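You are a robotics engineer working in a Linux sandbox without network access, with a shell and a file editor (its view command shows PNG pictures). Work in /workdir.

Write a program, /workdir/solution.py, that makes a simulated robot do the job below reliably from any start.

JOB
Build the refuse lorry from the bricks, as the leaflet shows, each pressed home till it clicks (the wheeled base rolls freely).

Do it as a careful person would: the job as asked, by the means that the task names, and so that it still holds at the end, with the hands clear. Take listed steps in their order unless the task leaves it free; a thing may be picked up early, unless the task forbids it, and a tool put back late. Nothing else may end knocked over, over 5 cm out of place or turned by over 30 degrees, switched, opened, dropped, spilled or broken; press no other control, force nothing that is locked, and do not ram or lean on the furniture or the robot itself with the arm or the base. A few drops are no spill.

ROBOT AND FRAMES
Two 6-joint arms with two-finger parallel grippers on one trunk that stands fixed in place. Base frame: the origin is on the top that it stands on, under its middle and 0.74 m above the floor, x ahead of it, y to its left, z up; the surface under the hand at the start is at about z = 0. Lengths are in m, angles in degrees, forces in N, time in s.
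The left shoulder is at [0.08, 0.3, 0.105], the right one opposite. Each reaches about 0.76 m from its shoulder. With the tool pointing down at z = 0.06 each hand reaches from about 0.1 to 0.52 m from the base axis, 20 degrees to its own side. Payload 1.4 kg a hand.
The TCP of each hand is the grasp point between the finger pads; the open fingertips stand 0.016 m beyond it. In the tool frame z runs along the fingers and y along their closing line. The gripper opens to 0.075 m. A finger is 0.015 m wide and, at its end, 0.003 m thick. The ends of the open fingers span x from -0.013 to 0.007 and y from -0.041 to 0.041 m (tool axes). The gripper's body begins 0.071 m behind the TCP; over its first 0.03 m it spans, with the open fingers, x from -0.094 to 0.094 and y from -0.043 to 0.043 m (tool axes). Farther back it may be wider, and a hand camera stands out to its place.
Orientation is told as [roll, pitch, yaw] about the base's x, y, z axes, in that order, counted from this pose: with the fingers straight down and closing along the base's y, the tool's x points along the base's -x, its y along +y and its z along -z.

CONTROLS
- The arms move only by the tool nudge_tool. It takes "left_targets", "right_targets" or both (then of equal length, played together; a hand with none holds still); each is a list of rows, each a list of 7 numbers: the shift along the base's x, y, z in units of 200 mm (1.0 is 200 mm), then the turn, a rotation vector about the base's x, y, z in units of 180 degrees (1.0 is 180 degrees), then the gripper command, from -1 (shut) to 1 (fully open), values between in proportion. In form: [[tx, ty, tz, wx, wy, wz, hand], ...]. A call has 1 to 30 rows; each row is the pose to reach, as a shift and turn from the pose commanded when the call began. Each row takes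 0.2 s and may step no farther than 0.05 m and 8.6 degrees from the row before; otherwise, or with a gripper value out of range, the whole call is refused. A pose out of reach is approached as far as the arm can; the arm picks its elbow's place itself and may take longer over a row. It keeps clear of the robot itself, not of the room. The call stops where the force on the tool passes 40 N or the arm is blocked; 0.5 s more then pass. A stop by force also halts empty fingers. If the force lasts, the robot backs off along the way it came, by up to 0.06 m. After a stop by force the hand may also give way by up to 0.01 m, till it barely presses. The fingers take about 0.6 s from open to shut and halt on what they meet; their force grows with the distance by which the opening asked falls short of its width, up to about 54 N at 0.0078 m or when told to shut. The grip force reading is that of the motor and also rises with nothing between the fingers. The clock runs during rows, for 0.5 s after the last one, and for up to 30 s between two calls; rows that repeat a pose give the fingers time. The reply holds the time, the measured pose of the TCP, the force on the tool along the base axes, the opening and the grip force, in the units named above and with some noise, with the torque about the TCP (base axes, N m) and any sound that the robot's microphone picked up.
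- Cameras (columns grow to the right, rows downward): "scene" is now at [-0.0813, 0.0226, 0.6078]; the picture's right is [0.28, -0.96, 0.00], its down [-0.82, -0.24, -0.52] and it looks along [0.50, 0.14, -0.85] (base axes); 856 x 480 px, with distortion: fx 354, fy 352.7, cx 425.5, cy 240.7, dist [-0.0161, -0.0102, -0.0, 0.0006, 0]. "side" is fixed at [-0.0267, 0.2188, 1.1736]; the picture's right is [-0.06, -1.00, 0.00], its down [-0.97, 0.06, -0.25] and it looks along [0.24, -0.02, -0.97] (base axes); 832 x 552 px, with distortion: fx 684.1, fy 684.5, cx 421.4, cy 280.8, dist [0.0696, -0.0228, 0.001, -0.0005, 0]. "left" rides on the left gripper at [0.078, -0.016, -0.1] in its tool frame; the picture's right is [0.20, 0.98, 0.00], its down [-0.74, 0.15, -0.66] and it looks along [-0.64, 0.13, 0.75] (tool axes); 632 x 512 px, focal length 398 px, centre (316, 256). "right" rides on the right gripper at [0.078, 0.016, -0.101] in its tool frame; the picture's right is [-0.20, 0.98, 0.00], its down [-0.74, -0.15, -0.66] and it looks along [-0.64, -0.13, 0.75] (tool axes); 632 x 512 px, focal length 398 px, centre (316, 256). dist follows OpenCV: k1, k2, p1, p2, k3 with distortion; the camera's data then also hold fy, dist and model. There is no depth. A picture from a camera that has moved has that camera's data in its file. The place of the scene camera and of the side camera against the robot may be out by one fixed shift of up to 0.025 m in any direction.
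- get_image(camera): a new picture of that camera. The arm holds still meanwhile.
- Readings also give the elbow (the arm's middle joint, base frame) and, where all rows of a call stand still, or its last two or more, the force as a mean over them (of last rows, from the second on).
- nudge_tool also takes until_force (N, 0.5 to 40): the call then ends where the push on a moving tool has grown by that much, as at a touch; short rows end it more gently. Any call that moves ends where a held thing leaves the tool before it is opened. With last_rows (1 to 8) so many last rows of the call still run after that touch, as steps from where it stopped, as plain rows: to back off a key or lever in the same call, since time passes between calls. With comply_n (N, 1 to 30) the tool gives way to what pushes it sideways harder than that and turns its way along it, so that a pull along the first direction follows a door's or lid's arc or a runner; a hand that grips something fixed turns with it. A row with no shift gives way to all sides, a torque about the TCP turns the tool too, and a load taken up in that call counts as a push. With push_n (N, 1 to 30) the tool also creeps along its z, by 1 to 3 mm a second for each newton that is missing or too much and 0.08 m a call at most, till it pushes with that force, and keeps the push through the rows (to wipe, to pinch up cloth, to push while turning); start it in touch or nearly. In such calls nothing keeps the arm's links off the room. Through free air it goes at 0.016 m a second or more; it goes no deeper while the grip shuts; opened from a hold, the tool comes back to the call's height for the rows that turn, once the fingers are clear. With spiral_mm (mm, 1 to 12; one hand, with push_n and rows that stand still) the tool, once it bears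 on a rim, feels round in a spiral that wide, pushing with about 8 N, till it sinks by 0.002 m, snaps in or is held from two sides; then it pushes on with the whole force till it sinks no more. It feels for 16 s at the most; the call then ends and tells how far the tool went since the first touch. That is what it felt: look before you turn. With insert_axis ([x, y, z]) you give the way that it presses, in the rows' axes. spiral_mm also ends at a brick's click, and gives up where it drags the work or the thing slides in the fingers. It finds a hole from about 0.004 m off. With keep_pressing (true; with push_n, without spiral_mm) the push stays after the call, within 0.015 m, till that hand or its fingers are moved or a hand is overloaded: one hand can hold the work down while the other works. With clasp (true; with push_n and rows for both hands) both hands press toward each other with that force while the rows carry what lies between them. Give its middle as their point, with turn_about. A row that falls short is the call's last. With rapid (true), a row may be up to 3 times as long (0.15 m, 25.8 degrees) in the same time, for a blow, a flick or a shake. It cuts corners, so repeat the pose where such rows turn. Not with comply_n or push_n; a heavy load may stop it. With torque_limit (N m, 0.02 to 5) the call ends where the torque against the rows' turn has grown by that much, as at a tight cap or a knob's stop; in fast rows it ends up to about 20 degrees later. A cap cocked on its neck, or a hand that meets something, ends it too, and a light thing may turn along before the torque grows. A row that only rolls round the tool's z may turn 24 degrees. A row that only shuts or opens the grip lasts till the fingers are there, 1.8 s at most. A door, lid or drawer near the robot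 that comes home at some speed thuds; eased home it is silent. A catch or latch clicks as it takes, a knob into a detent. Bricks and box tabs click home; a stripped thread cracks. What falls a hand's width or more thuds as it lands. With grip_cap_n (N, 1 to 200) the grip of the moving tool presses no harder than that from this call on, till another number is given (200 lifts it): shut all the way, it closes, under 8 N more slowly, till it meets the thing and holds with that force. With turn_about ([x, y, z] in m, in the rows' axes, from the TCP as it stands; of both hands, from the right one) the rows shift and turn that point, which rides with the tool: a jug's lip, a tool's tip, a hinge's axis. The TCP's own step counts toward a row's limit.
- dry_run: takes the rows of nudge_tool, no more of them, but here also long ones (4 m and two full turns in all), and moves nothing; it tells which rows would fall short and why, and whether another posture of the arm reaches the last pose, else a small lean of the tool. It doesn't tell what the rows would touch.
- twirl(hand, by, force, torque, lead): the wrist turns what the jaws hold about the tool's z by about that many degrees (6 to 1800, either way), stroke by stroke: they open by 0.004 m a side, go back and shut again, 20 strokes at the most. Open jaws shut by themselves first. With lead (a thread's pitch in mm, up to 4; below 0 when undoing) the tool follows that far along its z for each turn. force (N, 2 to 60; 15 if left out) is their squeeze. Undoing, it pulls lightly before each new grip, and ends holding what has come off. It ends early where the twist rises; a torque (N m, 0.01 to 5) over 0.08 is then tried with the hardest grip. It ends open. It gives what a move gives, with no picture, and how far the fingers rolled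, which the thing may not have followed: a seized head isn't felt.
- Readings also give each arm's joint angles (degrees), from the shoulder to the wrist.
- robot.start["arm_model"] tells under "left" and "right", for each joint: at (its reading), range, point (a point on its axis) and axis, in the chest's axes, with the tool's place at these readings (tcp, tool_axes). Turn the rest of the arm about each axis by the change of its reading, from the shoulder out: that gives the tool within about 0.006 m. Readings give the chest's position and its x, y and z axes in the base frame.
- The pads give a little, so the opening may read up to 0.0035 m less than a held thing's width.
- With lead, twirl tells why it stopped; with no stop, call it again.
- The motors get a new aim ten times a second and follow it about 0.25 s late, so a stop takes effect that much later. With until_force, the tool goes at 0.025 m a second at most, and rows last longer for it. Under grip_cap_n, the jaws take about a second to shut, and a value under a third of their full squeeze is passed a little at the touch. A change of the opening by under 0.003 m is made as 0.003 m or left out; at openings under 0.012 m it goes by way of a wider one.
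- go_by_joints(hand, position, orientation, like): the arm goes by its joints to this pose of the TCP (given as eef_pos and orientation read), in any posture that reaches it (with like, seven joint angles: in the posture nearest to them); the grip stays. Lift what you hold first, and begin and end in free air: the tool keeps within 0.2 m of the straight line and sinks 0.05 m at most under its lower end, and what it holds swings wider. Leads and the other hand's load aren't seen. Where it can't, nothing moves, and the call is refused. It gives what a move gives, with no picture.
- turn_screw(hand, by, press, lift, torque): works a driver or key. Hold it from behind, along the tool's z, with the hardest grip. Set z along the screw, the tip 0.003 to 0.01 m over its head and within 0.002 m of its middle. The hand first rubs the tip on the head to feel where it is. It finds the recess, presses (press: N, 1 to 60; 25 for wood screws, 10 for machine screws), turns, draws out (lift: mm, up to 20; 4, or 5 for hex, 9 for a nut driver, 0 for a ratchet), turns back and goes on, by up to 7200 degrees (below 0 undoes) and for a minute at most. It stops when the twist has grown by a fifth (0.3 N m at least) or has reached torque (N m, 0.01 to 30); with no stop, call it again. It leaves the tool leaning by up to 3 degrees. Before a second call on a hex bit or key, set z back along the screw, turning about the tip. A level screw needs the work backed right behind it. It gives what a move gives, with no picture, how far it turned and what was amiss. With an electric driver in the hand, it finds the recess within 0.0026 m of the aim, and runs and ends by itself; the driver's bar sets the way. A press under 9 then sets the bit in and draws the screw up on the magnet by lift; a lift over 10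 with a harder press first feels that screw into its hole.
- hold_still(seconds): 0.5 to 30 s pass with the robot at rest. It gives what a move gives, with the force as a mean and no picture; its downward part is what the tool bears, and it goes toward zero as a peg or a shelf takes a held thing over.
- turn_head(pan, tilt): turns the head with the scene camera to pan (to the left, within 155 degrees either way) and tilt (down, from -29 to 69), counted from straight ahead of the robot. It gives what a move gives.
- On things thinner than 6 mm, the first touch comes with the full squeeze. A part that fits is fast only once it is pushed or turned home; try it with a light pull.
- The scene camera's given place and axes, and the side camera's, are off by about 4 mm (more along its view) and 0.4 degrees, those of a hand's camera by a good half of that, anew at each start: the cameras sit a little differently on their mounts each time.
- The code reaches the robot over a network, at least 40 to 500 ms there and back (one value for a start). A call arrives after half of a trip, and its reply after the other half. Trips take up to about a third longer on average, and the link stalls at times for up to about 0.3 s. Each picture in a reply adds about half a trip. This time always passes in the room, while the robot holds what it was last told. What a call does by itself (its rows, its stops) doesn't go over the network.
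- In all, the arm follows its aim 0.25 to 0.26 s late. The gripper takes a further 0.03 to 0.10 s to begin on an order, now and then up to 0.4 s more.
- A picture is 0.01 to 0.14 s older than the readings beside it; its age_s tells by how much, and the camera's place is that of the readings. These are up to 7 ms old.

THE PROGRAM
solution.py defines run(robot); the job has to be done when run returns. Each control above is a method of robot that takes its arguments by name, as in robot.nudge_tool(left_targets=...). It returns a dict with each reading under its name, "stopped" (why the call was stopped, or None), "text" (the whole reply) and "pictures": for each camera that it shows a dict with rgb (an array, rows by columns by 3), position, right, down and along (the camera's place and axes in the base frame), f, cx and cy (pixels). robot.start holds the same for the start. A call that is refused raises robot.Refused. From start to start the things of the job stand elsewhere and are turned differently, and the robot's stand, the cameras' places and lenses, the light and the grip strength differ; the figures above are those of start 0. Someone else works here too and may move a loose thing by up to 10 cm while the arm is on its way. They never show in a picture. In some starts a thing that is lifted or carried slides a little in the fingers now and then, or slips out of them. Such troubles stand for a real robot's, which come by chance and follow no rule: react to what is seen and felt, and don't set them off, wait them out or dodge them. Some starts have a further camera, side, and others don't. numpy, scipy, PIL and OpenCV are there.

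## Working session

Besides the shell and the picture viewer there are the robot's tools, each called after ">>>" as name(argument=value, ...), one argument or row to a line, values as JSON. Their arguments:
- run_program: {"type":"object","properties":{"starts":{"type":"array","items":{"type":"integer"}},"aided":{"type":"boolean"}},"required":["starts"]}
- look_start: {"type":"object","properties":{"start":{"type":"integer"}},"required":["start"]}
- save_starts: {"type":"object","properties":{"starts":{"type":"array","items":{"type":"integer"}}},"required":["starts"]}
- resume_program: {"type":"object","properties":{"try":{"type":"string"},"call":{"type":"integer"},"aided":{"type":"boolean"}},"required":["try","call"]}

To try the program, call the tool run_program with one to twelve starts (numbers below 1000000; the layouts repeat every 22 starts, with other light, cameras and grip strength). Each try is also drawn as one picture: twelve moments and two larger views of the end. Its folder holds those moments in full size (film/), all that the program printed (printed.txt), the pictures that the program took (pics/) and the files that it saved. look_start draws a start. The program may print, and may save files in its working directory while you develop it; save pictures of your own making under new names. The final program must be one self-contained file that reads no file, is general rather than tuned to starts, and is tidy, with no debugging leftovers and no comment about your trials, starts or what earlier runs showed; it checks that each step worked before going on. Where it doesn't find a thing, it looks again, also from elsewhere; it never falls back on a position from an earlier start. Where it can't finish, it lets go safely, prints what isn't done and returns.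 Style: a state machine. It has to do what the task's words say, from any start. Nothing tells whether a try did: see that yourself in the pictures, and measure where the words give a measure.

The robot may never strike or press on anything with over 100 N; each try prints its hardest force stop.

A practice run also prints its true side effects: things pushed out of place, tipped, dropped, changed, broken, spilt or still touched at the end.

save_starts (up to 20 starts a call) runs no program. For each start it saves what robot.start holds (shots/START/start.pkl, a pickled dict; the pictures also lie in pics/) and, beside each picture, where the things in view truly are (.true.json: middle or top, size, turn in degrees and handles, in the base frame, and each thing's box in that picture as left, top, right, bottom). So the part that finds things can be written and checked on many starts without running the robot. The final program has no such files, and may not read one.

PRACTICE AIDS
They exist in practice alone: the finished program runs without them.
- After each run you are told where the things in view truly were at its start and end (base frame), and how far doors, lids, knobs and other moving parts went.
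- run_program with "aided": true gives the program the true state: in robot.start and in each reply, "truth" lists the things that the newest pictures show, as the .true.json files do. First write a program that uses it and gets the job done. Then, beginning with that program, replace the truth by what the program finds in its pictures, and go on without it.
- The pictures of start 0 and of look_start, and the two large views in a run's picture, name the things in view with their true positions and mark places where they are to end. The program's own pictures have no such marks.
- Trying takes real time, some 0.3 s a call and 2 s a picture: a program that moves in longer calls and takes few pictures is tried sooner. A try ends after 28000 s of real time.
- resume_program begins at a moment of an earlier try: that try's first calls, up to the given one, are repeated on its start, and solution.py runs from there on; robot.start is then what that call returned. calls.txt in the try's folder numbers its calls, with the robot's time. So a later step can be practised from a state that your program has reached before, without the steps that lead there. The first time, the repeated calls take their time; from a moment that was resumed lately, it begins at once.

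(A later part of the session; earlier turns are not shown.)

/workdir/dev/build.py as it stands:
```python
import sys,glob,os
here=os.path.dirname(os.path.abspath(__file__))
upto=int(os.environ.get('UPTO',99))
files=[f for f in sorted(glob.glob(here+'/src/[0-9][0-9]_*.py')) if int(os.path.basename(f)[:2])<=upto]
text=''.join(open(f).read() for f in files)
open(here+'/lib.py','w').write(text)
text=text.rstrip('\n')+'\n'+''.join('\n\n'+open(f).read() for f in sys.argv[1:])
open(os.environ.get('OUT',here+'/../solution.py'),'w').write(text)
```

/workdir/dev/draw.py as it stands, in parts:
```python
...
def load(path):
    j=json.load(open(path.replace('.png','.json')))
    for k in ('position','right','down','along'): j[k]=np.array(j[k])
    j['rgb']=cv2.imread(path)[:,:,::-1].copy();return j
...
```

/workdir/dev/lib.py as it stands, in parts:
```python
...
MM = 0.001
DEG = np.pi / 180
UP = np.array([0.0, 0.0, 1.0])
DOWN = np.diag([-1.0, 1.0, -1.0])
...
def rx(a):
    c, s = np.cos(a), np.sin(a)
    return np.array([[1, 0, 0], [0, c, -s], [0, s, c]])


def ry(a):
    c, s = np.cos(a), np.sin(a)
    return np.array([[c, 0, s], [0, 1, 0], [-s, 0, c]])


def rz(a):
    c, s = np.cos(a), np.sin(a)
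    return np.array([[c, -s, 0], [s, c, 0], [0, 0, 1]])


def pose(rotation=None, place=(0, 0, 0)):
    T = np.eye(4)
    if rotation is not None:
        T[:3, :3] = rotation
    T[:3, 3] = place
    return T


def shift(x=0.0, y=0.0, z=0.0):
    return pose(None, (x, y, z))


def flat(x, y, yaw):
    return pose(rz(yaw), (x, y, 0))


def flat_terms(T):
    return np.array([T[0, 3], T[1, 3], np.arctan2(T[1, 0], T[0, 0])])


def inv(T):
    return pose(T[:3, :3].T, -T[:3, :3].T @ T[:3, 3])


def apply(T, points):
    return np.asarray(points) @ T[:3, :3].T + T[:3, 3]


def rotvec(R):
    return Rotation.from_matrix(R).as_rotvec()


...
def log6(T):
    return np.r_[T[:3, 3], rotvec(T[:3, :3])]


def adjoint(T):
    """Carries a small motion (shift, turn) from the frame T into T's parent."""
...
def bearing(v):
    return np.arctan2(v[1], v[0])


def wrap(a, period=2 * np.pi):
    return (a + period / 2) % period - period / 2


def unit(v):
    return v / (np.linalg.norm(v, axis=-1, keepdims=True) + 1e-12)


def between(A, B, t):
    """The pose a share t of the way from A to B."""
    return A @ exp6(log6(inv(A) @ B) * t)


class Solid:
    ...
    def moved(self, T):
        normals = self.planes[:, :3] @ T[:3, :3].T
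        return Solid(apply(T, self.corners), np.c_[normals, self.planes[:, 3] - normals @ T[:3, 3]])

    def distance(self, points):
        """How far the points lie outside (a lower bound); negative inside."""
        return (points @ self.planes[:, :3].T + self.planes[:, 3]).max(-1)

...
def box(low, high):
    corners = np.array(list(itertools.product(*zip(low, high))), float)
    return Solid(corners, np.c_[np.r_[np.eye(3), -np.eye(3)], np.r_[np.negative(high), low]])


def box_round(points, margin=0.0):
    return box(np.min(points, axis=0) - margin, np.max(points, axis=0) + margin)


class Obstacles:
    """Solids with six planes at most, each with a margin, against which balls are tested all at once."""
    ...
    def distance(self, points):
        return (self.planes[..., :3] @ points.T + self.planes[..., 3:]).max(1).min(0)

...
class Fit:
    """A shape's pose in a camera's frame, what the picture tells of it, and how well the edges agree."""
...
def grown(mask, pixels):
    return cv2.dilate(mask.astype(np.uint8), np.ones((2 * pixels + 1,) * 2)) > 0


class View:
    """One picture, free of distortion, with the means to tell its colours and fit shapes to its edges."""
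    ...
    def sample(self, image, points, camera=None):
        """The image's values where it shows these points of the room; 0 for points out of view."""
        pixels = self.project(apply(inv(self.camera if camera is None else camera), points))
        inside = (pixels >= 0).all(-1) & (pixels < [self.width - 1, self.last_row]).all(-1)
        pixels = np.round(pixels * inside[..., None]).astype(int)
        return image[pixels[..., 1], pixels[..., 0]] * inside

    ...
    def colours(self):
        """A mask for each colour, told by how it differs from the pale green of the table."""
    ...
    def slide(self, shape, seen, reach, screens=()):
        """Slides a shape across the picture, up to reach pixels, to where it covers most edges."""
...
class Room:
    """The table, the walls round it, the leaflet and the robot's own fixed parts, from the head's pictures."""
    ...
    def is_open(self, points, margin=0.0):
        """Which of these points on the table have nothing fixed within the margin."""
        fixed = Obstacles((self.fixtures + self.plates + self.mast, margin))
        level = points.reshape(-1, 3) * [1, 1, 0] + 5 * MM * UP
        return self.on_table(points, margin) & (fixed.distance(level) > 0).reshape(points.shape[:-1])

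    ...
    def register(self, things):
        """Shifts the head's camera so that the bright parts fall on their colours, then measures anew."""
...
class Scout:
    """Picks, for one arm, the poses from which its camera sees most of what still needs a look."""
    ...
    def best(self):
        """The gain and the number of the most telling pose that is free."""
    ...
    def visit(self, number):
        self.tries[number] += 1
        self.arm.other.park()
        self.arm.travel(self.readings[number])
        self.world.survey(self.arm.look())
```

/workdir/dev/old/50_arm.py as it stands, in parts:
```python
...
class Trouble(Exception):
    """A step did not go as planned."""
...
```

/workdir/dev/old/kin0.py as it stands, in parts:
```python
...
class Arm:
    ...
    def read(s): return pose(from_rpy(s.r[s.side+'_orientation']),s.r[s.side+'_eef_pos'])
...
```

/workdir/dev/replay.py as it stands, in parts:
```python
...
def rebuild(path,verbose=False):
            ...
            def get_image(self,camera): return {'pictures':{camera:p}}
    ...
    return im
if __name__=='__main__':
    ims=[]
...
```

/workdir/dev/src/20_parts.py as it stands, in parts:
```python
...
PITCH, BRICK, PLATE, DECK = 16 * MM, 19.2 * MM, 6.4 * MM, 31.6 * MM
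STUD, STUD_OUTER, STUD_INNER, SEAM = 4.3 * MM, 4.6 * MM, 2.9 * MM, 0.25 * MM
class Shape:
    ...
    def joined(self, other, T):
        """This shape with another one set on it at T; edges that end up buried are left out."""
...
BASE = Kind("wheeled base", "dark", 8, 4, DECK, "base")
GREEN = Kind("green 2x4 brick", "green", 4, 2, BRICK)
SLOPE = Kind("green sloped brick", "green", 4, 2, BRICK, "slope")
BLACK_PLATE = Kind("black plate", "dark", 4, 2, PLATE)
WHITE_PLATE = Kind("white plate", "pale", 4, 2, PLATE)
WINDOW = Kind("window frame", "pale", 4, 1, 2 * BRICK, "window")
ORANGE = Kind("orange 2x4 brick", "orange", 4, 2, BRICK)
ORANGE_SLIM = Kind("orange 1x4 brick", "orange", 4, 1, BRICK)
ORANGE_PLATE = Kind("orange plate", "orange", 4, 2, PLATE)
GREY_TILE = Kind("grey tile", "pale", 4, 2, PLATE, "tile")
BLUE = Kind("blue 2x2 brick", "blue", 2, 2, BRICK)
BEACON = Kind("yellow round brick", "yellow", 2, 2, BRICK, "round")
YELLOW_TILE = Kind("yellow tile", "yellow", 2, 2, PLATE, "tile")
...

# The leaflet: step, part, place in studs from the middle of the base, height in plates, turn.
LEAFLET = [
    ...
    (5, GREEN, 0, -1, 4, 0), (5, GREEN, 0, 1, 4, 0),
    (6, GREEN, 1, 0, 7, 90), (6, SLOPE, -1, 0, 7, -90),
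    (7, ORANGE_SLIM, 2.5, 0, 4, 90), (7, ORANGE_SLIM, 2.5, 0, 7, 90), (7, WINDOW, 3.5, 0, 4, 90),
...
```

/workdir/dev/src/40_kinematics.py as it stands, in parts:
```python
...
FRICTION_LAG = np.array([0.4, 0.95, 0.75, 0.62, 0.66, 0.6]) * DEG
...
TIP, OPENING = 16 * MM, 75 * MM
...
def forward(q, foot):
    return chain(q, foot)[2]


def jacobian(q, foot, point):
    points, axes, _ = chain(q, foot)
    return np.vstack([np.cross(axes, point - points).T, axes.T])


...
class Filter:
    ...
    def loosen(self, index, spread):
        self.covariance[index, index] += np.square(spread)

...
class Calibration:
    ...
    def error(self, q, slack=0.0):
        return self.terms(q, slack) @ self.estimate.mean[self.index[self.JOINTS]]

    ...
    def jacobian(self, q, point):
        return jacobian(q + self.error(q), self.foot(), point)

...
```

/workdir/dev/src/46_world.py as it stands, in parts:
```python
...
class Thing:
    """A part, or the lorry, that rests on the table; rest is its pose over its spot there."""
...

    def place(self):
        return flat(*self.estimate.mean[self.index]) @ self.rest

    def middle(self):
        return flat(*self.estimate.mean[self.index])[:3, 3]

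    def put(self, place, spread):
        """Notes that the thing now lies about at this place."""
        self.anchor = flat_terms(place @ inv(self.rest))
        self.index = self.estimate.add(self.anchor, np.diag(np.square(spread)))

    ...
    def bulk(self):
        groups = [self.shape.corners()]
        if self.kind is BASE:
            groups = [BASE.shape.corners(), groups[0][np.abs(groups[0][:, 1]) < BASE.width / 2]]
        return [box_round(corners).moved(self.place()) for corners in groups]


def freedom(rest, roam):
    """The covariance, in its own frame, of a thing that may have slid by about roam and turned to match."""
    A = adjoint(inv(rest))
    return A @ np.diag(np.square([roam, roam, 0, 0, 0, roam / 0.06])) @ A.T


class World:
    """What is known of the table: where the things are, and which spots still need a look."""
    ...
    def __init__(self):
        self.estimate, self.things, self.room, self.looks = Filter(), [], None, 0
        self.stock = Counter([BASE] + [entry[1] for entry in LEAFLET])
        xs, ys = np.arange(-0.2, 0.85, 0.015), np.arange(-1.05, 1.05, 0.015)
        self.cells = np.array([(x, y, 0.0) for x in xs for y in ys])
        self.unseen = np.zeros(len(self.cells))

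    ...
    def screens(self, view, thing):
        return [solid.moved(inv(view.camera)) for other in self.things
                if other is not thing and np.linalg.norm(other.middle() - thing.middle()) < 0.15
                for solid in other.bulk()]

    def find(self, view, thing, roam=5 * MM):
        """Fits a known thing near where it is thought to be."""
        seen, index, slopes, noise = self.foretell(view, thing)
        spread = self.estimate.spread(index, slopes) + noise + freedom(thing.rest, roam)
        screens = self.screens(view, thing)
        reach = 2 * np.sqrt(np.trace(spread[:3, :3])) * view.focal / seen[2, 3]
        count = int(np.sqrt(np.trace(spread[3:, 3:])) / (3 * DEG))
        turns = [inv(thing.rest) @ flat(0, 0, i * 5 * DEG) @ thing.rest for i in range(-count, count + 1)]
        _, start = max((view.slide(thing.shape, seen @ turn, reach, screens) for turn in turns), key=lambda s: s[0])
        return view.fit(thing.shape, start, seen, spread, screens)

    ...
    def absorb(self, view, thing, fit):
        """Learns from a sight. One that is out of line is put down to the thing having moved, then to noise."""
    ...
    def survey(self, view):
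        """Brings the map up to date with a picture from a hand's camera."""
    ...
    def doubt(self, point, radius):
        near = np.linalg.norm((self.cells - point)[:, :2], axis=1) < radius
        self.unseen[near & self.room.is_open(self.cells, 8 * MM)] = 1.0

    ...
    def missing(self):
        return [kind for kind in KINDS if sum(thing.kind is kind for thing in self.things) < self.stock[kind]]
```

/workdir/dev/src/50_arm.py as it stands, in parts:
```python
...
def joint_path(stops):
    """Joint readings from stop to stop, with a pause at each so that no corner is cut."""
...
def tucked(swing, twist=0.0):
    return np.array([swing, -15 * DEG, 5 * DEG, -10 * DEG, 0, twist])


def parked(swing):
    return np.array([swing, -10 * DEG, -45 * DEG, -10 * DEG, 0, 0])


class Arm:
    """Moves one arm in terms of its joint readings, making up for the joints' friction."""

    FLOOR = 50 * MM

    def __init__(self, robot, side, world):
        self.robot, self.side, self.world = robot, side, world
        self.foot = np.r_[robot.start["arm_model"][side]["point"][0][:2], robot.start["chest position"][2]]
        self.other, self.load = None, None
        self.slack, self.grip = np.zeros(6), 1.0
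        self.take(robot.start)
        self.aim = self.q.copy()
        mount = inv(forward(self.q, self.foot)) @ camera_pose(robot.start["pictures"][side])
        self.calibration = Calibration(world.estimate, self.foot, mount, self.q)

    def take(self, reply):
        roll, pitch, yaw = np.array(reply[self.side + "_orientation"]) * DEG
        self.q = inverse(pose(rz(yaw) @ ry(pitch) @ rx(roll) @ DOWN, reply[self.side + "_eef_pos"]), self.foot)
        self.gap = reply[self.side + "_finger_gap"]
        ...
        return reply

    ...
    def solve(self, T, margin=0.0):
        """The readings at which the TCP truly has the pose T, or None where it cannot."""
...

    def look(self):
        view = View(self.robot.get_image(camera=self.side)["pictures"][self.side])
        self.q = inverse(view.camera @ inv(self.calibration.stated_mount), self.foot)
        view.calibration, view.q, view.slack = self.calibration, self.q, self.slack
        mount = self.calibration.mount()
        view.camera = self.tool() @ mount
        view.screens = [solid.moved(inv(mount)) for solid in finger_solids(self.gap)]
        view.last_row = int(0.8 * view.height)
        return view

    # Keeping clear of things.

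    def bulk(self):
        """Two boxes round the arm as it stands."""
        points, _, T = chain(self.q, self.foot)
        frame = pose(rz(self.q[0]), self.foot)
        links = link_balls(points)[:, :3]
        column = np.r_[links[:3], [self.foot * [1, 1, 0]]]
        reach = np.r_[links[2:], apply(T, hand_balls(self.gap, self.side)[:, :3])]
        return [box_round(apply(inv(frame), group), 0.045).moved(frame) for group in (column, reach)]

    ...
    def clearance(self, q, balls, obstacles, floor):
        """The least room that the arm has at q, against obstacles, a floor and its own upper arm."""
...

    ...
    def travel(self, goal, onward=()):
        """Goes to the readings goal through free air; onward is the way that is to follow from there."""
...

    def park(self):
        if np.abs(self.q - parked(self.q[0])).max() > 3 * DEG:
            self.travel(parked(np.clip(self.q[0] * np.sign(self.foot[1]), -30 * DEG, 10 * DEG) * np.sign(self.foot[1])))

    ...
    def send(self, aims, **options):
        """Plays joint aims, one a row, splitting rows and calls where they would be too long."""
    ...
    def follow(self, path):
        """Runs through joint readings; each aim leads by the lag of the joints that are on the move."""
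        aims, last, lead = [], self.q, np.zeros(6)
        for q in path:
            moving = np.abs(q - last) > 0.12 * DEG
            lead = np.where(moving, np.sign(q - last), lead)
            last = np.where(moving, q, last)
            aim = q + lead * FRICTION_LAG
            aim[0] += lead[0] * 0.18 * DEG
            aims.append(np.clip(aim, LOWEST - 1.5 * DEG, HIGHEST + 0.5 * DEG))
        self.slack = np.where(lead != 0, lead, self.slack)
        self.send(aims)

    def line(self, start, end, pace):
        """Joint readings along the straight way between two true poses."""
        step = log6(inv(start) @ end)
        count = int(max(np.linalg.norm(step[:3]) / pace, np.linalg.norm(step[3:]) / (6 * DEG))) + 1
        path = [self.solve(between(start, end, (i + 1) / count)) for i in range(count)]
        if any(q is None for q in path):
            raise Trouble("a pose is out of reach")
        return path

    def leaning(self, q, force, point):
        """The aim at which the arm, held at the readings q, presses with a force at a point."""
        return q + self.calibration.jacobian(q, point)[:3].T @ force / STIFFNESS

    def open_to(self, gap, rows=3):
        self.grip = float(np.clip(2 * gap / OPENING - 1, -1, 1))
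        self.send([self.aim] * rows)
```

```bash
cd /workdir; python3 - <<'EOF'
p='dev/src/20_parts.py';s=open(p).read()
s=s.replace("(6, GREEN, 1, 0, 7, 90), (6, SLOPE, -1, 0, 7, -90),","(6, SLOPE, -1, 0, 7, -90), (6, GREEN, 1, 0, 7, 90),")
a=s.index("# The leaflet: step")
s=s[:a]+'''
class Slot:
    """A part's place in the lorry: in studs from the middle of the base, in plates above its deck, and its turn."""

    def __init__(self, step, kind, x, y, level, turn):
        self.step, self.kind = step, kind
        self.pose = pose(rz(turn * DEG), (x * PITCH, y * PITCH, DECK + level * PLATE))
        self.camera_side = np.array([-np.sign(x), -float(x == 0), 0])

    def pose_for(self, seat):
        """Of the part's equivalent poses, the one that has the hand's camera over the lorry's middle."""
        turns = np.arange(0, 2 * np.pi - 0.1, self.kind.period)
        return max((self.pose @ flat(0, 0, turn) for turn in turns),
                   key=lambda T: (T @ inv(seat))[:3, 0] @ self.camera_side)


# The cab is at +x and the building arm at -y.
LEAFLET = [Slot(*entry) for entry in (
    (2, GREEN, 0, -1, 0, 0), (2, GREEN, 0, 1, 0, 0),
    (3, BLACK_PLATE, -3, 0, 0, 90), (3, BLACK_PLATE, 3, 0, 0, 90),
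    (4, ORANGE, 3, 0, 1, 90), (4, WHITE_PLATE, 1, 0, 3, 90), (4, WHITE_PLATE, -1, 0, 3, 90),
    (5, GREEN, 0, -1, 4, 0), (5, GREEN, 0, 1, 4, 0),
    (6, SLOPE, -1, 0, 7, -90), (6, GREEN, 1, 0, 7, 90),
    (7, ORANGE_SLIM, 2.5, 0, 4, 90), (7, ORANGE_SLIM, 2.5, 0, 7, 90), (7, WINDOW, 3.5, 0, 4, 90),
    (8, GREY_TILE, 1, 0, 10, 90), (8, ORANGE_PLATE, 3, 0, 10, 90),
    (9, BLUE, -3, 0, 1, 90), (9, BLUE, -3, 0, 4, 90),
    (10, YELLOW_TILE, -3, 0, 7, 90), (10, BEACON, 3, 0, 11, 90))]
'''
open(p,'w').write(s)
p='dev/src/46_world.py';s=open(p).read()
s=s.replace("[entry[1] for entry in LEAFLET]","[slot.kind for slot in LEAFLET]")
s=s.replace('''    def place(self):
        return flat(*self.estimate.mean[self.index]) @ self.rest

    def middle(self):
        return flat(*self.estimate.mean[self.index])[:3, 3]
''','''    def spot(self):
        return flat(*self.estimate.mean[self.index])

    def place(self):
        return self.spot() @ self.rest

    def middle(self):
        return self.spot()[:3, 3]

    def top(self):
        return apply(self.rest, self.shape.corners())[:, 2].max()
''')
s=s.replace("    def bulk(self):\n","    def bulk(self, spot=None):\n").replace("return [box_round(corners).moved(self.place()) for corners in groups]","return [box_round(corners).moved(self.place() if spot is None else spot @ self.rest) for corners in groups]")
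open(p,'w').write(s)

p='dev/src/50_arm.py';s=open(p).read()
s=s.replace('''class Arm:
''','''class Load:
    """A thing in the hand; seat is its pose in the tool frame."""

    SNUG = np.diag(np.square([0.25 * MM] * 3 + [0.35 * DEG] * 3))
    SLIDING = np.diag(np.square([4 * MM, 1.5 * MM, 4 * MM, 0.8 * DEG, 6 * DEG, 0.8 * DEG]))

    def __init__(self, thing, seat):
        self.thing, self.seat, self.score = thing, seat, None
        self.reference = None

    def balls(self):
        corners = self.thing.shape.corners()
        low, high = corners.min(0), corners.max(0)
        grid = [np.linspace(a, b, int((b - a) / 0.02) + 2) for a, b in zip(low, high)]
        points = apply(self.seat, list(itertools.product(*grid)))
        return np.c_[points, np.zeros(len(points))]

    def sight(self, view, mount, screens=()):
        """Fits the thing in a picture: where it sat before or, failing that, wherever it may have slid."""
        shape, fit = self.thing.shape, Fit(inv(mount) @ self.seat)
        if self.reference is not None:
            fit = view.fit(shape, self.reference, self.reference, self.SNUG, screens, (3, 3, 2, 2))
        if self.reference is None or fit.share > 0.3 and fit.score < self.score - 0.1:
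            to_thing = adjoint(inv(self.seat))
            starts = [inv(mount) @ pose(ry(turn * DEG), (0, 0, sink * MM)) @ self.seat
                      for turn in (0, -6, 6, -14, 14) for sink in (-3, 0, 4, 9)]
            starts = sorted((view.slide(shape, start, 30, screens) for start in starts), key=lambda s: -s[0])
            rival = max((view.fit(shape, start, inv(mount) @ self.seat, to_thing @ self.SLIDING @ to_thing.T, screens)
                         for _, start in starts[:4]), key=lambda found: found.score)
            if rival.score > fit.score + 0.05:
                fit, self.reference, self.score = rival, rival.seen, rival.score
        self.seat = mount @ fit.seen
        return fit


class Arm:
''')
s=s.replace('''    def look(self):
''','''    def look(self, background=None):
        """A picture, with the load fitted in it; background is a thing that may hide a part of the load."""
''')
s=s.replace('''        view.last_row = int(0.8 * view.height)
        return view
''','''        view.last_row = int(0.8 * view.height)
        if self.load is not None:
            solids = [] if background is None else background.shape.solids
            view.load = self.load.sight(view, mount, [s.moved(inv(view.camera) @ background.place()) for s in solids])
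            view.screens += [solid.moved(view.load.seen) for solid in self.load.thing.shape.solids]
            if self.load.thing.shape.studs:
                studs = np.array(self.load.thing.shape.studs) - UP * STUD / 2
                view.screens.append(box_round(studs, np.array([STUD_OUTER, STUD_OUTER, STUD / 2])).moved(view.load.seen))
        return view
''')
s=s.replace('''    def park(self):''','''    def hover_for(self, T, rise, balls, obstacles):
        """A pose, higher by rise, from which the hand can come straight to the pose T; or None."""
        for back in (UP, UP - T[:3, 2], -T[:3, 2])[:1 if T[2, 2] < -0.999 else 3]:
            stops = [shift(*back / back[2] * rise * share) @ T for share in (0, 0.2, 0.45, 1)]
            readings = (self.solve(stop, 2 * DEG) for stop in stops)
            if all(q is not None and self.clearance(q, balls, obstacles, -1 * MM) > 0 for q in readings):
                return stops[-1]
        return None

    def park(self):''')
s=s.replace('''        self.slack = np.where(lead != 0, lead, self.slack)
        self.send(aims)
''','''        self.slack = np.where(lead != 0, lead, self.slack)
        self.send(aims)

    def glide(self, end, pace=0.01):
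        self.follow(self.line(self.tool(), end, pace))

    def settle(self):
        """Aims at where the arm is, which stops its creeping and rids the aim of its gathered error."""
        T = forward(self.q, self.foot)
        angles = Rotation.from_matrix(T[:3, :3] @ DOWN).as_euler("xyz", degrees=True)
        try:
            aim = self.q
            self.take(self.robot.go_by_joints(hand=self.side, position=T[:3, 3].tolist(), orientation=angles.tolist()))
            self.aim = aim
        except self.robot.Refused:
            self.send([self.q])

    def flick(self, change):
        """Turns the wrist's three joints by small angles; the smallest need a pulse that breaks their friction."""
        rest, change = self.q, np.r_[0, 0, 0, change]
        way = np.sign(change)
        if np.abs(change).max() > 0.7 * DEG:
            self.send([rest] + [rest + change + way * FRICTION_LAG * 1.1] * 4 + [rest + change])
        else:
            self.send([rest, rest + way * self.break_away + change / 0.45, rest + change / 2])
            short = np.abs(change) - way * (self.q - rest)
            self.break_away = np.clip(self.break_away + np.clip(short, -0.2 * DEG, 0.2 * DEG) * np.abs(way) * 0.7,
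                                      0.5 * DEG, 2 * DEG)
        self.slack = np.where(way != 0, way, self.slack)
''')
s=s.replace("self.slack, self.grip = np.zeros(6), 1.0\n","self.slack, self.grip = np.zeros(6), 1.0\n        self.break_away = np.array([1, 1, 1, 0.9, 1.15, 1.0]) * DEG\n")
s=s.replace('''    def open_to(self, gap, rows=3):
        self.grip = float(np.clip(2 * gap / OPENING - 1, -1, 1))
        self.send([self.aim] * rows)
''','''    def ask_gap(self, gap):
        self.grip = float(np.clip(2 * gap / OPENING - 1, -1, 1))

    def set_gap(self, gap):
        self.ask_gap(gap)
        self.send([self.aim] * 3)

    def correction(self, have, want):
        """The turns of the shoulder and the wrist that bring a pose that rides on the hand to another."""
        miss = np.r_[want[:3, 3] - have[:3, 3], rotvec(want[:3, :3] @ have[:3, :3].T)[2]]
        return np.linalg.solve(self.calibration.jacobian(self.q, have[:3, 3])[np.ix_([0, 1, 2, 5], [1, 3, 4, 5])], miss)
''')
open(p,'w').write(s)
EOF
cat > dev/src/70_plans.py <<'EOF'


# ---------------------------------------------------------------- planning where to grip and where to put down

class Grasp:
    """A pose of the tool over a thing's spot on the table; a true one serves for building."""

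    def __init__(self, tool, width, tips, true):
        self.tool, self.width, self.tips, self.true = tool, width, tips, true
        self.opening = min(width + 16 * MM, OPENING)


def grasps(thing):
    """The ways to grip a thing, the plainest first."""
    kind = thing.kind
    size = np.abs(thing.rest[:3, :3]) @ [kind.length, kind.width, kind.height]
    found = []
    for quarter, tilt, offset in itertools.product(range(4), range(-48, 49, 8), (0, -1, 1)):
        free, width = size[:2] if quarter % 2 == 0 else size[1::-1]
        by_ends = width > kind.length - 1 * MM
        tips = 8 * MM if size[2] > 10 * MM and (by_ends or kind is not SLOPE) else 1.5 * MM
        along = offset * (free / 2 - 8 * MM)
        if kind is BASE:
            tips, along = max(19 * MM, thing.top() - 70 * MM), offset * 10 * MM
        elif kind.width < 20 * MM and by_ends:
            along = 2.5 * MM
        if width < OPENING - 8 * MM and (offset == 0 or free > 20 * MM and kind is not BEACON):
            tip = (along, 0, tips + 7 * MM * abs(np.sin(tilt * DEG)))
            tool = flat(0, 0, quarter * np.pi / 2) @ pose(ry(tilt * DEG) @ DOWN, tip) @ shift(z=-TIP)
            true = by_ends and tilt == offset == 0 and thing.rest[2, 2] > 0.9
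            found.append((abs(tilt) / 16 + 2 * abs(offset) + 0.4 * (not by_ends), Grasp(tool, width, tips, true)))
    return [grasp for _, grasp in sorted(found, key=lambda pair: pair[0])]


def rise_over(thing, grasp):
    return max(60 * MM, thing.top() + 20 * MM - grasp.tips)


class Errand:
    """An arm is to take a thing by a grasp and bring it to a spot on the table or, with none, into the lorry."""

    def __init__(self, arm, thing, grasp, spot=None):
        self.arm, self.thing, self.grasp, self.spot = arm, thing, grasp, spot


class Planner:
    """Works out errands from the map."""

    ELBOW_ROOM = 35 * MM

    def __init__(self, world, builder):
        self.world, self.builder = world, builder
        self.site = None
        self.failures = []

    def failed_before(self, arm, T):
        return any(side == arm.side and np.abs(T - known)[:3, :3].max() < 0.1
                   and np.abs(T - known)[:3, 3].max() < 12 * MM for side, known in self.failures)

    def usable_grasps(self, arm, thing, spot=None, only_true=False, margin=3 * MM):
        spot = thing.spot() if spot is None else spot
        if np.linalg.norm(spot[:3, 3] - arm.foot) > 0.75:
            return
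        obstacles = arm.obstacles(margin, [thing])
        for grasp in grasps(thing):
            T = spot @ grasp.tool
            if (grasp.true or not only_true) and not self.failed_before(arm, T):
                if arm.hover_for(T, rise_over(thing, grasp), arm.balls(grasp.opening), obstacles) is not None:
                    yield grasp

    def can_put(self, arm, load, grasp, spot, obstacles):
        T = spot @ load.thing.rest @ inv(load.seat)
        return not self.failed_before(arm, T) and arm.hover_for(
            T, rise_over(load.thing, grasp), arm.balls(grasp.opening, load), obstacles) is not None

    def free_spots(self, arm, thing, for_builder):
        """Spots on the table with room round them, those that suit the arms best first."""
        cells = self.world.cells[self.world.room.is_open(self.world.cells, 50 * MM)]
        others = [solid for other in self.world.things if other is not thing for solid in other.bulk()]
        lorry = box((-0.064, -0.047, 0), (0.064, 0.047, 0.1)).moved(self.site)
        room = Obstacles((others, 0), ([lorry], self.ELBOW_ROOM)).distance(cells + 3 * MM * UP)
        room -= np.hypot(thing.kind.length, thing.kind.width) / 2
        reaches = [np.linalg.norm((cells - user.foot)[:, :2], axis=1) for user in (arm, self.builder)]
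        cost = np.abs(reaches[0] - 0.32) + np.abs(reaches[1] - 0.32) * (2 if for_builder else 0.3)
        cost += 3 * np.maximum(0.03 - room, 0) + 0.2 * np.linalg.norm(cells - thing.middle(), axis=1)
        cost += np.maximum(0.18 - np.linalg.norm(cells - self.site[:3, 3], axis=1), 0)
        allowed = (room > 4 * MM) & (reaches[0] > 0.2) & (reaches[0] < 0.6)
        if for_builder:
            allowed &= (reaches[1] > 0.2) & (reaches[1] < 0.44)
        chosen = []
        for cell in cells[allowed][np.argsort(cost[allowed])]:
            if len(chosen) < 25 and all(np.linalg.norm(cell - other) > 25 * MM for other in chosen):
                chosen.append(cell)
        return chosen

    def spot_for(self, arm, load, grasp, for_builder):
        """Where an arm can put a load down; if it is for the builder, so that he can grip it for building."""
        obstacles = arm.obstacles(8 * MM, [load.thing])
        heading = bearing((inv(load.thing.rest @ inv(load.seat)))[1, :3] * 0 + (load.thing.rest @ inv(load.seat))[:3, 1])
        for cell in self.free_spots(arm, load.thing, for_builder):
            for twist in (0, -30, 30, -60, 60, -90, 90):
                spot = flat(*cell[:2], bearing(cell - arm.foot) + (90 + twist) * DEG - heading)
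                if self.can_put(arm, load, grasp, spot, obstacles) and (
                        not for_builder or any(self.usable_grasps(self.builder, load.thing, spot, True, 8 * MM))):
                    return spot
        return None

    def carry(self, thing, for_builder):
        """An errand that brings a thing to a free spot."""
        for arm in sorted((self.builder, self.builder.other), key=lambda arm: np.linalg.norm(thing.middle() - arm.foot)):
            for grasp in itertools.islice(self.usable_grasps(arm, thing), 4):
                spot = self.spot_for(arm, Load(thing, inv(grasp.tool) @ thing.rest), grasp, for_builder)
                if spot is not None:
                    return Errand(arm, thing, grasp, spot)
        return None

    def fetch(self, kind):
        """The next errand on the way to having a part of this kind in the builder's hand."""
        things = sorted((thing for thing in self.world.things if thing.kind is kind),
                        key=lambda thing: np.linalg.norm(thing.middle() - self.site[:3, 3]))
        for thing in things:
            for grasp in self.usable_grasps(self.builder, thing, only_true=True):
                return Errand(self.builder, thing, grasp)
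        for for_builder, thing in itertools.product((True, False), things):
            errand = self.carry(thing, for_builder)
            if errand is not None:
                return errand
        raise Trouble(f"no hand can get at the {kind.name}")

    # The building site.

    def facing(self, spot):
        """How far a lorry at this spot is from standing broadside to the builder."""
        return wrap(flat_terms(spot)[2] - bearing(spot[:3, 3] - self.builder.foot) + np.pi / 2)

    def serves(self, spot, slots, margin):
        """Whether the builder can bring the parts to these slots of a lorry at this spot."""
        arm, room = self.builder, self.world.room
        obstacles = Obstacles((room.fixtures, room.doubt + margin), (room.mast, 20 * MM + margin))
        balls = arm.balls(OPENING)
        for slot in slots:
            seat = inv(pose(rz(np.pi / 2) @ DOWN, (0, 0, 8 * MM + TIP)))
            for turn in (0, np.pi) if slot.kind is SLOPE else (0,):
                T = spot @ slot.pose_for(seat) @ flat(0, 0, turn) @ inv(seat)
                for height in (T[2, 3], max(T[2, 3] + 15 * MM, 0.145 if slot.step > 7 else 0.1)):
                    q = arm.solve(shift(z=height - T[2, 3]) @ T, 1.5 * DEG + margin * 4)
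                    if q is None or arm.clearance(q, balls, obstacles, 0) < 15 * MM + margin:
                        return False
        return True

    def in_the_way(self, spot):
        ground = box((-0.064, -0.047, -1), (0.064, 0.047, 1)).moved(spot)
        return [thing for thing in self.world.things if thing.kind is not BASE
                and ground.distance(thing.bulk()[0].corners).min() < self.ELBOW_ROOM]

    def choose_site(self, lorry, slots):
        """The spot where the lorry is best built: broadside to the builder, with few things to clear away."""
        foot, here = self.builder.foot, lorry.spot()
        spots = [flat(*(foot + rz(swing * DEG) @ [reach, 0, 0])[:2], (swing - 90 + askew) * DEG)
                 for swing in range(-90, 91, 6) for reach in (0.28, 0.3, 0.32, 0.34) for askew in (0, -12, 12)]
        corners = BASE.shape.corners()
        spots = [spot for spot in spots if self.world.room.is_open(apply(spot, corners), 30 * MM).all()]

        def cost(spot):
            return (len(self.in_the_way(spot)) + abs(self.facing(spot)) + 10 * abs(np.linalg.norm((spot[:3, 3] - foot)[:2]) - 0.31)
                    + 2 * np.linalg.norm(spot[:3, 3] - here[:3, 3]) + 8 * max(0.2 - abs(spot[1, 3]), 0))

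        ranked = sorted([(cost(spot) + 1, spot) for spot in spots]
                        + [(cost(here), here)] * bool(abs(self.facing(here)) < 20 * DEG), key=lambda pair: pair[0])
        for _, spot in ranked:
            if self.serves(spot, slots, 10 * MM) and (spot is here or self.shift_lorry(lorry, spot) is not None):
                return spot
        raise Trouble("there is no place to build the lorry")

    def shift_lorry(self, lorry, spot):
        obstacles = self.builder.obstacles(5 * MM, [lorry] + self.in_the_way(spot))
        turns = (0, np.pi) if lorry.shape is BASE.shape else (0,)
        for grasp, turn in itertools.product(itertools.islice(self.usable_grasps(self.builder, lorry), 6), turns):
            if self.can_put(self.builder, Load(lorry, inv(grasp.tool)), grasp, spot @ flat(0, 0, turn), obstacles):
                return Errand(self.builder, lorry, grasp, spot @ flat(0, 0, turn))
        return None
EOF
python3 - <<'EOF'
p='/workdir/dev/src/70_plans.py';s=open(p).read()
s=s.replace("bearing((inv(load.thing.rest @ inv(load.seat)))[1, :3] * 0 + (load.thing.rest @ inv(load.seat))[:3, 1])","bearing((load.thing.rest @ inv(load.seat))[:3, 1])")
open(p,'w').write(s)
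EOF
cat > dev/src/80_job.py <<'EOF'


# ---------------------------------------------------------------- the job, as a state machine

class Job:
    """Each state is a method that does one step, checks it and returns the next state."""

    HOVER = STUD + 5 * MM

    def __init__(self, robot):
        self.robot, self.world = robot, World()
        self.arms = [Arm(robot, side, self.world) for side in ("left", "right")]
        self.arms[0].other, self.arms[1].other = self.arms[::-1]
        self.scouts, self.planner, self.lorry, self.errand = None, None, None, None
        self.to_do = list(LEAFLET)
        self.site_ready = False
        self.setbacks = self.presses = 0

    def run(self):
        state = self.view_room
        while state is not None:
            try:
                state = state()
            except (Trouble, self.robot.Refused) as trouble:
                print(f"{state.__name__}: {trouble}")
                self.setbacks += 1
                state = self.recover if self.setbacks < 12 else None
        for slot in self.to_do:
            print(f"Not done: step {slot.step}, {slot.kind.name}.")

    # Getting to know the table.

    def view_room(self):
        for arm in self.arms:
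            arm.follow(joint_path([arm.q, tucked(arm.q[0]), parked(arm.q[0])]))
        views = []
        for pan in (-35, 5, 45):
            self.robot.turn_head(pan=pan, tilt=52)
            views.append(View(self.robot.get_image(camera="scene")["pictures"]["scene"]))
        world = self.world
        world.room = Room(views, [arm.foot for arm in self.arms])
        bare = np.any([view.sample(~grown(~view.colours["table"], 2), world.cells) for view in views], axis=0)
        world.unseen = np.where(bare, 0.15, 1.0) * world.room.is_open(world.cells, 8 * MM)
        self.scouts = [Scout(arm) for arm in self.arms]
        return self.search

    def search(self):
        for _ in range(60):
            if not self.world.missing():
                return self.study_base if self.planner is None else self.decide
            (gain, number), (other_gain, other_number) = (scout.best() for scout in self.scouts)
            if other_gain > 4 * gain:
                self.scouts.reverse()
                gain, number = other_gain, other_number
            if gain < 0.3:
                self.world.doubt(np.zeros(3), 2.0)
                continue
            try:
                self.scouts[0].visit(number)
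            except Trouble as trouble:
                print(f"search: {trouble}")
        raise Trouble("not found: " + ", ".join(kind.name for kind in self.world.missing()))

    def study_base(self):
        """The arm nearer to the base builds; it looks at the base from all sides to learn its own errors."""
        self.lorry = next(thing for thing in self.world.things if thing.kind is BASE)
        arm = min(self.arms, key=lambda arm: np.linalg.norm(self.lorry.middle() - arm.foot))
        arm.other.park()
        for twist, pitch, roll in ((0, -10, 0), (-50, -25, 15), (-95, -8, -15), (40, -30, -15), (95, -8, 15)):
            middle = self.lorry.middle() + DECK * UP
            R = rz(bearing(middle - arm.foot)) @ ry(pitch * DEG) @ rx(roll * DEG) @ rz(twist * DEG) @ DOWN
            q = arm.solve(pose(R, middle - R @ [-0.01, 0, 0.075]))
            if q is not None and arm.clearance(q, arm.balls(), arm.obstacles(15 * MM), Arm.FLOOR) > 0:
                arm.travel(q)
                self.world.survey(arm.look())
        self.world.room.register(self.world.things)
        self.planner = Planner(self.world, arm)
        return self.decide

    # Deciding what comes next.

    def decide(self):
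        planner = self.planner
        if not self.to_do:
            return self.finish
        if self.world.missing():
            return self.search
        if self.lorry.shape is BASE.shape and abs(planner.facing(self.lorry.spot())) > np.pi / 2:
            self.lorry.put(self.lorry.place() @ flat(0, 0, np.pi), Thing.LOOSE / 10)
        if self.site_ready and not (abs(planner.facing(self.lorry.spot())) < 35 * DEG
                                    and planner.serves(self.lorry.spot(), self.to_do[:1], -5 * MM)):
            self.site_ready, planner.site = False, None
        if not self.site_ready:
            return self.prepare_site
        planner.site = self.lorry.spot()
        self.errand = planner.fetch(self.to_do[0].kind)
        return self.reach

    def prepare_site(self):
        planner = self.planner
        if planner.site is None:
            planner.site = planner.choose_site(self.lorry, self.to_do)
        for thing in planner.in_the_way(planner.site):
            self.errand = planner.carry(thing, False)
            if self.errand is not None:
                return self.reach
        miss = flat_terms(inv(planner.site) @ self.lorry.spot())
        if np.hypot(*miss[:2]) < 15 * MM and abs(miss[2]) < 10 * DEG:
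            self.site_ready = True
            return self.decide
        self.errand = planner.shift_lorry(self.lorry, planner.site)
        if self.errand is None:
            planner.site = None
            raise Trouble("the lorry can't be brought to its site")
        return self.reach

    # Taking a thing and putting it down.

    def hover_pose(self):
        arm, thing, grasp = self.errand.arm, self.errand.thing, self.errand.grasp
        hover = arm.hover_for(thing.spot() @ grasp.tool, rise_over(thing, grasp), arm.balls(grasp.opening),
                              arm.obstacles(1.5 * MM, [thing]))
        if hover is None:
            raise Trouble(f"the way to the {thing.kind.name} is no longer free")
        return hover

    def confirm(self, arm, thing):
        """Looks again, and makes sure that the thing is still there."""
        before = thing.middle()
        self.world.survey(arm.look())
        if thing not in self.world.things or thing.last_seen != self.world.looks:
            raise Trouble(f"the {thing.kind.name} is not where it was")
        return np.linalg.norm(thing.middle() - before)

    def reach(self):
        arm, thing, grasp = self.errand.arm, self.errand.thing, self.errand.grasp
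        arm.other.park()
        arm.ask_gap(grasp.opening)
        hover, goal = self.hover_pose(), thing.spot() @ grasp.tool
        try:
            arm.travel(arm.solve(hover), arm.line(hover, goal, 0.015))
        except Trouble:
            self.planner.failures.append((arm.side, goal))
            raise
        return self.reach if self.confirm(arm, thing) > 12 * MM else self.grip

    def grip(self):
        arm, thing, grasp = self.errand.arm, self.errand.thing, self.errand.grasp
        hover, goal = self.hover_pose(), thing.spot() @ grasp.tool
        back = (hover - goal)[:3, 3] / rise_over(thing, grasp)
        poised = shift(*back * (thing.top() + 5 * MM - grasp.tips))
        arm.glide(poised @ goal, 0.008)
        if self.confirm(arm, thing) > 8 * MM:
            arm.glide(hover)
            return self.decide
        goal = thing.spot() @ grasp.tool
        note("poised", show(inv(poised @ goal) @ arm.tool()))
        for _ in range(3):
            miss = log6(inv(poised @ goal) @ arm.tool())
            if np.hypot(*miss[:2]) < 1.2 * MM:
                break
            arm.flick(arm.correction(arm.tool(), poised @ goal)[1:])
        bent = (arm.q - arm.line(poised @ goal, poised @ goal, 1)[0])
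        note("trimmed", show(inv(poised @ goal) @ arm.tool()))
        low = shift(z=-3.5 * MM if grasp.tips < 3 * MM else 0) @ goal
        arm.follow([q + bent * [1, 0, 0, 0, 1, 1] for q in arm.line(poised @ goal, low, 0.005)])
        note("down", show(inv(goal) @ arm.tool()), arm.force)
        if (arm.tool() - goal)[2, 3] > 3.5 * MM:
            raise Trouble(f"the fingers did not get down beside the {thing.kind.name}")
        arm.aim = arm.aim
        arm.ask_gap(0)
        arm.send([arm.q] * 5)
        if abs(arm.gap + 1.5 * MM - grasp.width) > 2.5 * MM:
            raise Trouble(f"the {thing.kind.name} is not properly between the fingers")
        arm.load = Load(thing, inv(arm.tool()) @ thing.place())
        arm.load.seat[1, 3] = 0
        self.world.things.remove(thing)
        arm.glide(hover, 0.012)
        fit = arm.look().load
        note("held", arm.gap, round(fit.score, 2), show(grasp.tool @ arm.load.seat @ inv(thing.rest)))
        if fit.score < 0.45:
            raise Trouble(f"the {thing.kind.name} does not show in the hand")
        return self.bring if self.errand.spot is None else self.put_down

    def put_down(self):
        arm, thing, grasp, spot = self.errand.arm, self.errand.thing, self.errand.grasp, self.errand.spot

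        def way():
            goal = spot @ thing.rest @ inv(arm.load.seat)
            return goal, arm.hover_for(goal, rise_over(thing, grasp), arm.balls(grasp.opening), arm.obstacles(3 * MM))

        goal, hover = way()
        if hover is None:
            raise Trouble(f"there is no room for the {thing.kind.name}")
        arm.travel(arm.solve(hover), arm.line(hover, goal, 0.015))
        self.world.survey(arm.look())
        goal, hover = way()
        if hover is None:
            raise Trouble(f"there is no room for the {thing.kind.name}")
        arm.follow(arm.line(arm.tool(), between(goal, hover, 0.25), 0.012)
                   + arm.line(between(goal, hover, 0.25), shift(z=-2 * MM) @ goal, 0.004))
        note("put", show(inv(goal) @ arm.tool()), arm.force)
        thing.put(arm.tool() @ arm.load.seat, Thing.LOOSE / 10)
        self.world.things.append(thing)
        arm.load = None
        arm.ask_gap(grasp.opening)
        arm.send([arm.q] * 4)
        arm.glide(hover)
        self.confirm(arm, thing)
        return self.decide

    # Building a part in.

    def slot_goal(self):
        return self.to_do[0].pose_for(self.errand.arm.load.seat)

    def clear_height(self):
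        return self.lorry.top() + 14 * MM - self.to_do[0].pose[2, 3]

    def tool_at(self, height):
        return self.lorry.place() @ shift(z=height) @ self.slot_goal() @ inv(self.errand.arm.load.seat)

    def sight_both(self, roam=2 * MM, learn=True):
        """The pose of the part in the hand, in the lorry's frame, from one picture of both."""
        arm, world = self.errand.arm, self.world
        view = arm.look(self.lorry)
        fit = world.find(view, self.lorry, roam, 0 if learn else 1 * MM)
        if fit.score < 0.5:
            raise Trouble("the lorry is not where it was")
        if learn:
            world.estimate.loosen(self.lorry.index, Thing.LOOSE / 50)
            world.absorb(view, self.lorry, fit)
        relative = inv(fit.seen) @ view.load.seen
        self.scores = round(fit.score, 2), round(view.load.score, 2), round(view.load.share, 2)
        return relative

    def bring(self):
        arm = self.errand.arm
        arm.travel(arm.line(*[self.tool_at(self.clear_height())] * 2, 1)[0])
        self.sight_both(12 * MM)
        self.presses = 0
        return self.lower

    def away_from_walls(self):
        """The level direction, in the lorry's frame, away from the parts that stand beside the slot."""
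        slot = self.to_do[0]
        body = box_round(apply(slot.pose, slot.kind.shape.solids[0].corners), np.array([1, 1, -1]) * MM)
        away = np.zeros(3)
        for built in LEAFLET[:LEAFLET.index(slot)]:
            corners = apply(built.pose, built.kind.shape.solids[0].corners)
            if (corners.min(0) < body.corners.max(0)).all() and (corners.max(0) > body.corners.min(0)).all():
                away = unit((slot.pose - built.pose)[:3, 3] * ([0, 1, 0] if slot.camera_side[1] else [1, 0, 0]))
        return away

    def lower(self):
        """Comes down to just over the studs, with the wrist bent a little to keep clear of a neighbour."""
        arm = self.errand.arm
        away = self.lorry.place()[:3, :3] @ self.away_from_walls() * 4 * MM
        part = arm.tool() @ arm.load.seat
        bend = np.r_[0, 0, 0, arm.correction(part, shift(*away) @ part)[1:]]
        start = min((inv(self.lorry.place()) @ part)[2, 3] - self.to_do[0].pose[2, 3], self.clear_height())
        path = arm.line(self.tool_at(start), self.tool_at(self.HOVER), 0.007)
        arm.follow([q + bend for q in path[:1] * 2 + path])
        arm.settle()
        return self.align

    def align(self):
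        """Steers the part by sight till the shoulder alone will bring it down on its studs."""
        arm, goal = self.errand.arm, shift(z=STUD) @ self.slot_goal()
        levers = np.array([0.25, 0.18, 0.044])
        for _ in range(12):
            relative = self.sight_both()
            change = arm.correction(self.lorry.place() @ relative, self.lorry.place() @ goal)
            miss = change[1:] * levers
            note("  align", miss / MM, "h", round((relative - goal)[2, 3] / MM, 1), show(inv(goal) @ relative)[3:5], self.scores)
            if (relative - goal)[2, 3] < 1.2 * MM:
                arm.follow([arm.q - [0, 0.7 * DEG, 0, 0, 0, 0]] * 3)
                arm.settle()
            elif np.abs(miss).max() > 0.25 * MM:
                arm.flick(change[1:] * (np.abs(miss) > 0.2 * MM))
            else:
                break
        self.stoop = change[0]
        return self.press

    def press(self):
        arm, goal = self.errand.arm, self.slot_goal()
        self.presses += 1
        q = arm.q + [0, self.stoop + 1.1 * DEG, 0, 0, 0, 0]
        point = (self.lorry.place() @ goal)[:3, 3]
        arm.send([arm.q, (arm.q + q) / 2, q, q] + [arm.leaning(q, -UP * force, point) for force in (4, 8, 8)])
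        relative = self.sight_both(learn=False)
        note("  light", show(shift(*-goal[:3, 3]) @ relative @ inv(pose(goal[:3, :3]))), arm.force, self.scores)
        arm.send([arm.leaning(q, -UP * force, point) for force in (14, 20, 26, 31, 35, 35)])
        force = arm.force
        arm.send([q, arm.q - (arm.aim - q) * 0])
        relative = self.sight_both(learn=False)
        note("  hard", show(shift(*-goal[:3, 3]) @ relative @ inv(pose(goal[:3, :3]))), force, arm.force, self.scores)
        if (relative - goal)[2, 3] < 1.4 * MM:
            return self.release
        if self.presses >= 6:
            raise Trouble(f"the {self.to_do[0].kind.name} will not go home")
        arm.follow([arm.q - [0, 1.5 * DEG, 0, 0, 0, 0]] * 3)
        arm.settle()
        return self.align

    def release(self):
        arm, slot = self.errand.arm, self.to_do[0]
        arm.load = None
        arm.ask_gap(self.errand.grasp.opening)
        arm.send([arm.q] * 4)
        self.lorry.shape = self.lorry.shape.joined(slot.kind.shape, slot.pose)
        self.world.stock[slot.kind] -= 1
        self.to_do.pop(0)
        self.setbacks = 0
        print(f"Step {slot.step}: the {slot.kind.name} is home.")
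        arm.glide(shift(z=self.lorry.top() + TIP + 16 * MM - arm.tool()[2, 3]) @ arm.tool())
        self.world.estimate.loosen(self.lorry.index, Thing.LOOSE / 10)
        self.confirm(arm, self.lorry)
        return self.decide

    # Setbacks and the end.

    def recover(self):
        return None

    def finish(self):
        for arm in self.arms:
            arm.park()
        return None


def run(robot):
    Job(robot).run()
EOF
python3 - <<'EOF'
p='/workdir/dev/src/46_world.py';s=open(p).read()
s=s.replace('''    def find(self, view, thing, roam=5 * MM):
        """Fits a known thing near where it is thought to be."""''','''    def find(self, view, thing, roam=5 * MM, strain=0.0):
        """Fits a known thing near where it is thought to be; strain allows for an arm that bends under load."""''')
s=s.replace('''noise + freedom(thing.rest, roam)
''','''noise + freedom(thing.rest, roam)
        spread += np.diag(np.square([strain] * 3 + [strain / 0.12] * 3))
''')
open(p,'w').write(s)
EOF
cat > dev/debug.py <<'EOF'
import pickle,time
np.set_printoptions(precision=2,suppress=True,linewidth=200,legacy='1.25')
def show(T): return np.r_[T[:3,3]/MM,rotvec(T[:3,:3])/DEG].round(1)
_log=open('notes.txt','w');_calls=[0]
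def note(*a): print(f'[{_calls[0]}]',*a,file=_log,flush=True)
_print=print
def print(*a):
    note('##',*a)
    if not str(a[0]).startswith('Step'): _print(*a)
def _wrap(name):
    f=getattr(Job,name)
    def g(self):
        e=self.errand
        note('>',name,round(time.process_time()),*((e.arm.side,e.thing.kind.name,flat_terms(e.thing.spot())*[1,1,1/DEG],'tilt',round(np.arccos(-e.grasp.tool[2,2])/DEG),'w',e.grasp.width,'to',None if e.spot is None else flat_terms(e.spot)*[1,1,1/DEG]) if name=='reach' else ()))
        r=f(self)
        if name=='study_base': pickle.dump(dict(heads=[(v.rgb,v.camera,v.focal,v.centre) for v in self.world.room.views],things=[(t.kind.name,t.place()) for t in self.world.things]),open('map.pkl','wb'))
        return r
    g.__name__=name;setattr(Job,name,g)
for _n in 'view_room search study_base decide prepare_site reach grip put_down bring lower align press release recover finish'.split():
    if hasattr(Job,_n): _wrap(_n)
class _Counted:
    def __init__(s,r): s._r=r
    def __getattr__(s,n):
        f=getattr(s._r,n)
        if n in('start','Refused'): return f
        def g(**k):
            _calls[0]+=1;r=f(**k)
            if r.get('stopped') or (n!='dry_run' and 'out of reach' in r['text']): note('!!',n,[l for l in r['text'].split('\n') if not l.startswith(('left_','right_','chest','head','truth'))])
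            return r
        return g
def run(robot):
    j=Job(_Counted(robot));j.run();_print('placed',20-len(j.to_do),'cpu',round(time.process_time()))
EOF
python3 dev/build.py dev/debug.py
cat > /tmp/c1.py <<'EOF'
import sys;sys.path.insert(0,'dev');from replay import *
def dry(w,L,R,verbose=True):
    for a in(L,R): a.q=parked(0.0)
    lorry=next(t for t in w.things if t.kind is BASE);b=min((L,R),key=lambda a:np.linalg.norm(lorry.middle()-a.foot));P=Planner(w,b);out=[]
    if abs(P.facing(lorry.spot()))>np.pi/2: lorry.put(lorry.place()@flat(0,0,np.pi),Thing.LOOSE)
    t=time.time();P.site=P.choose_site(lorry,LEAFLET);bl=P.in_the_way(P.site);out.append(f'{b.side} base {flat_terms(lorry.spot())} site {flat_terms(P.site)} blockers {len(bl)} {time.time()-t:.1f}s')
    for th in bl:
        e=P.carry(th,False)
        if e is None: out.append('CANNOT CLEAR '+th.kind.name)
        else: th.put(e.spot,Thing.LOOSE)
    lorry.put(P.site,Thing.LOOSE);n=0;tl=[]
    for s in LEAFLET:
        if not any(t.kind is s.kind for t in w.things): lorry.shape=lorry.shape.joined(s.kind.shape,s.pose);continue
        for k in range(4):
            try: e=P.fetch(s.kind)
            except Trouble as x:
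                out.append(str(x)+str([(t.middle()[:2],[round(float(np.linalg.norm((t.middle()-a.foot)[:2])),2) for a in(L,R)]) for t in w.things if t.kind is s.kind]));w.things.remove(next(t for t in w.things if t.kind is s.kind));break
            if e.spot is None: w.things.remove(e.thing);break
            e.thing.put(e.spot,Thing.LOOSE);n+=1;tl.append(e.arm.side[0]+str(round(np.arccos(-e.grasp.tool[2,2])/DEG)))
        else: out.append('LOOP '+s.kind.name)
        lorry.shape=lorry.shape.joined(s.kind.shape,s.pose)
    print(*out,'ferries',*tl,f'{time.time()-t:.1f}s')
if __name__=='__main__':
    for path in sys.argv[1:]: dry(*rebuild(path)[:3])
EOF
python3 /tmp/c1.py runs/024_start0 runs/024_start1 runs/024_start12
```

```text
left base [ 0.35  0.19 -1.16] site [ 0.36  0.2  -1.88] blockers 0 0.5s ferries r0 r0 l0 l8 l32 l8 l8 r0 0.8s
left base [ 0.31  0.2  -1.39] site [ 0.35  0.21 -1.88] blockers 0 0.5s no hand can get at the white plate[(array([0.66, 0.65]), [0.7, 1.13])] ferries l0 r16 l0 r0 l16 r0 r0 l32 r0 1.1s
right base [ 0.31 -0.14 -1.88] site [ 0.3  -0.12 -0.73] blockers 0 0.5s ferries l8 l16 l0 l0 l8 l0 l16 l0 l24 0.9s
```

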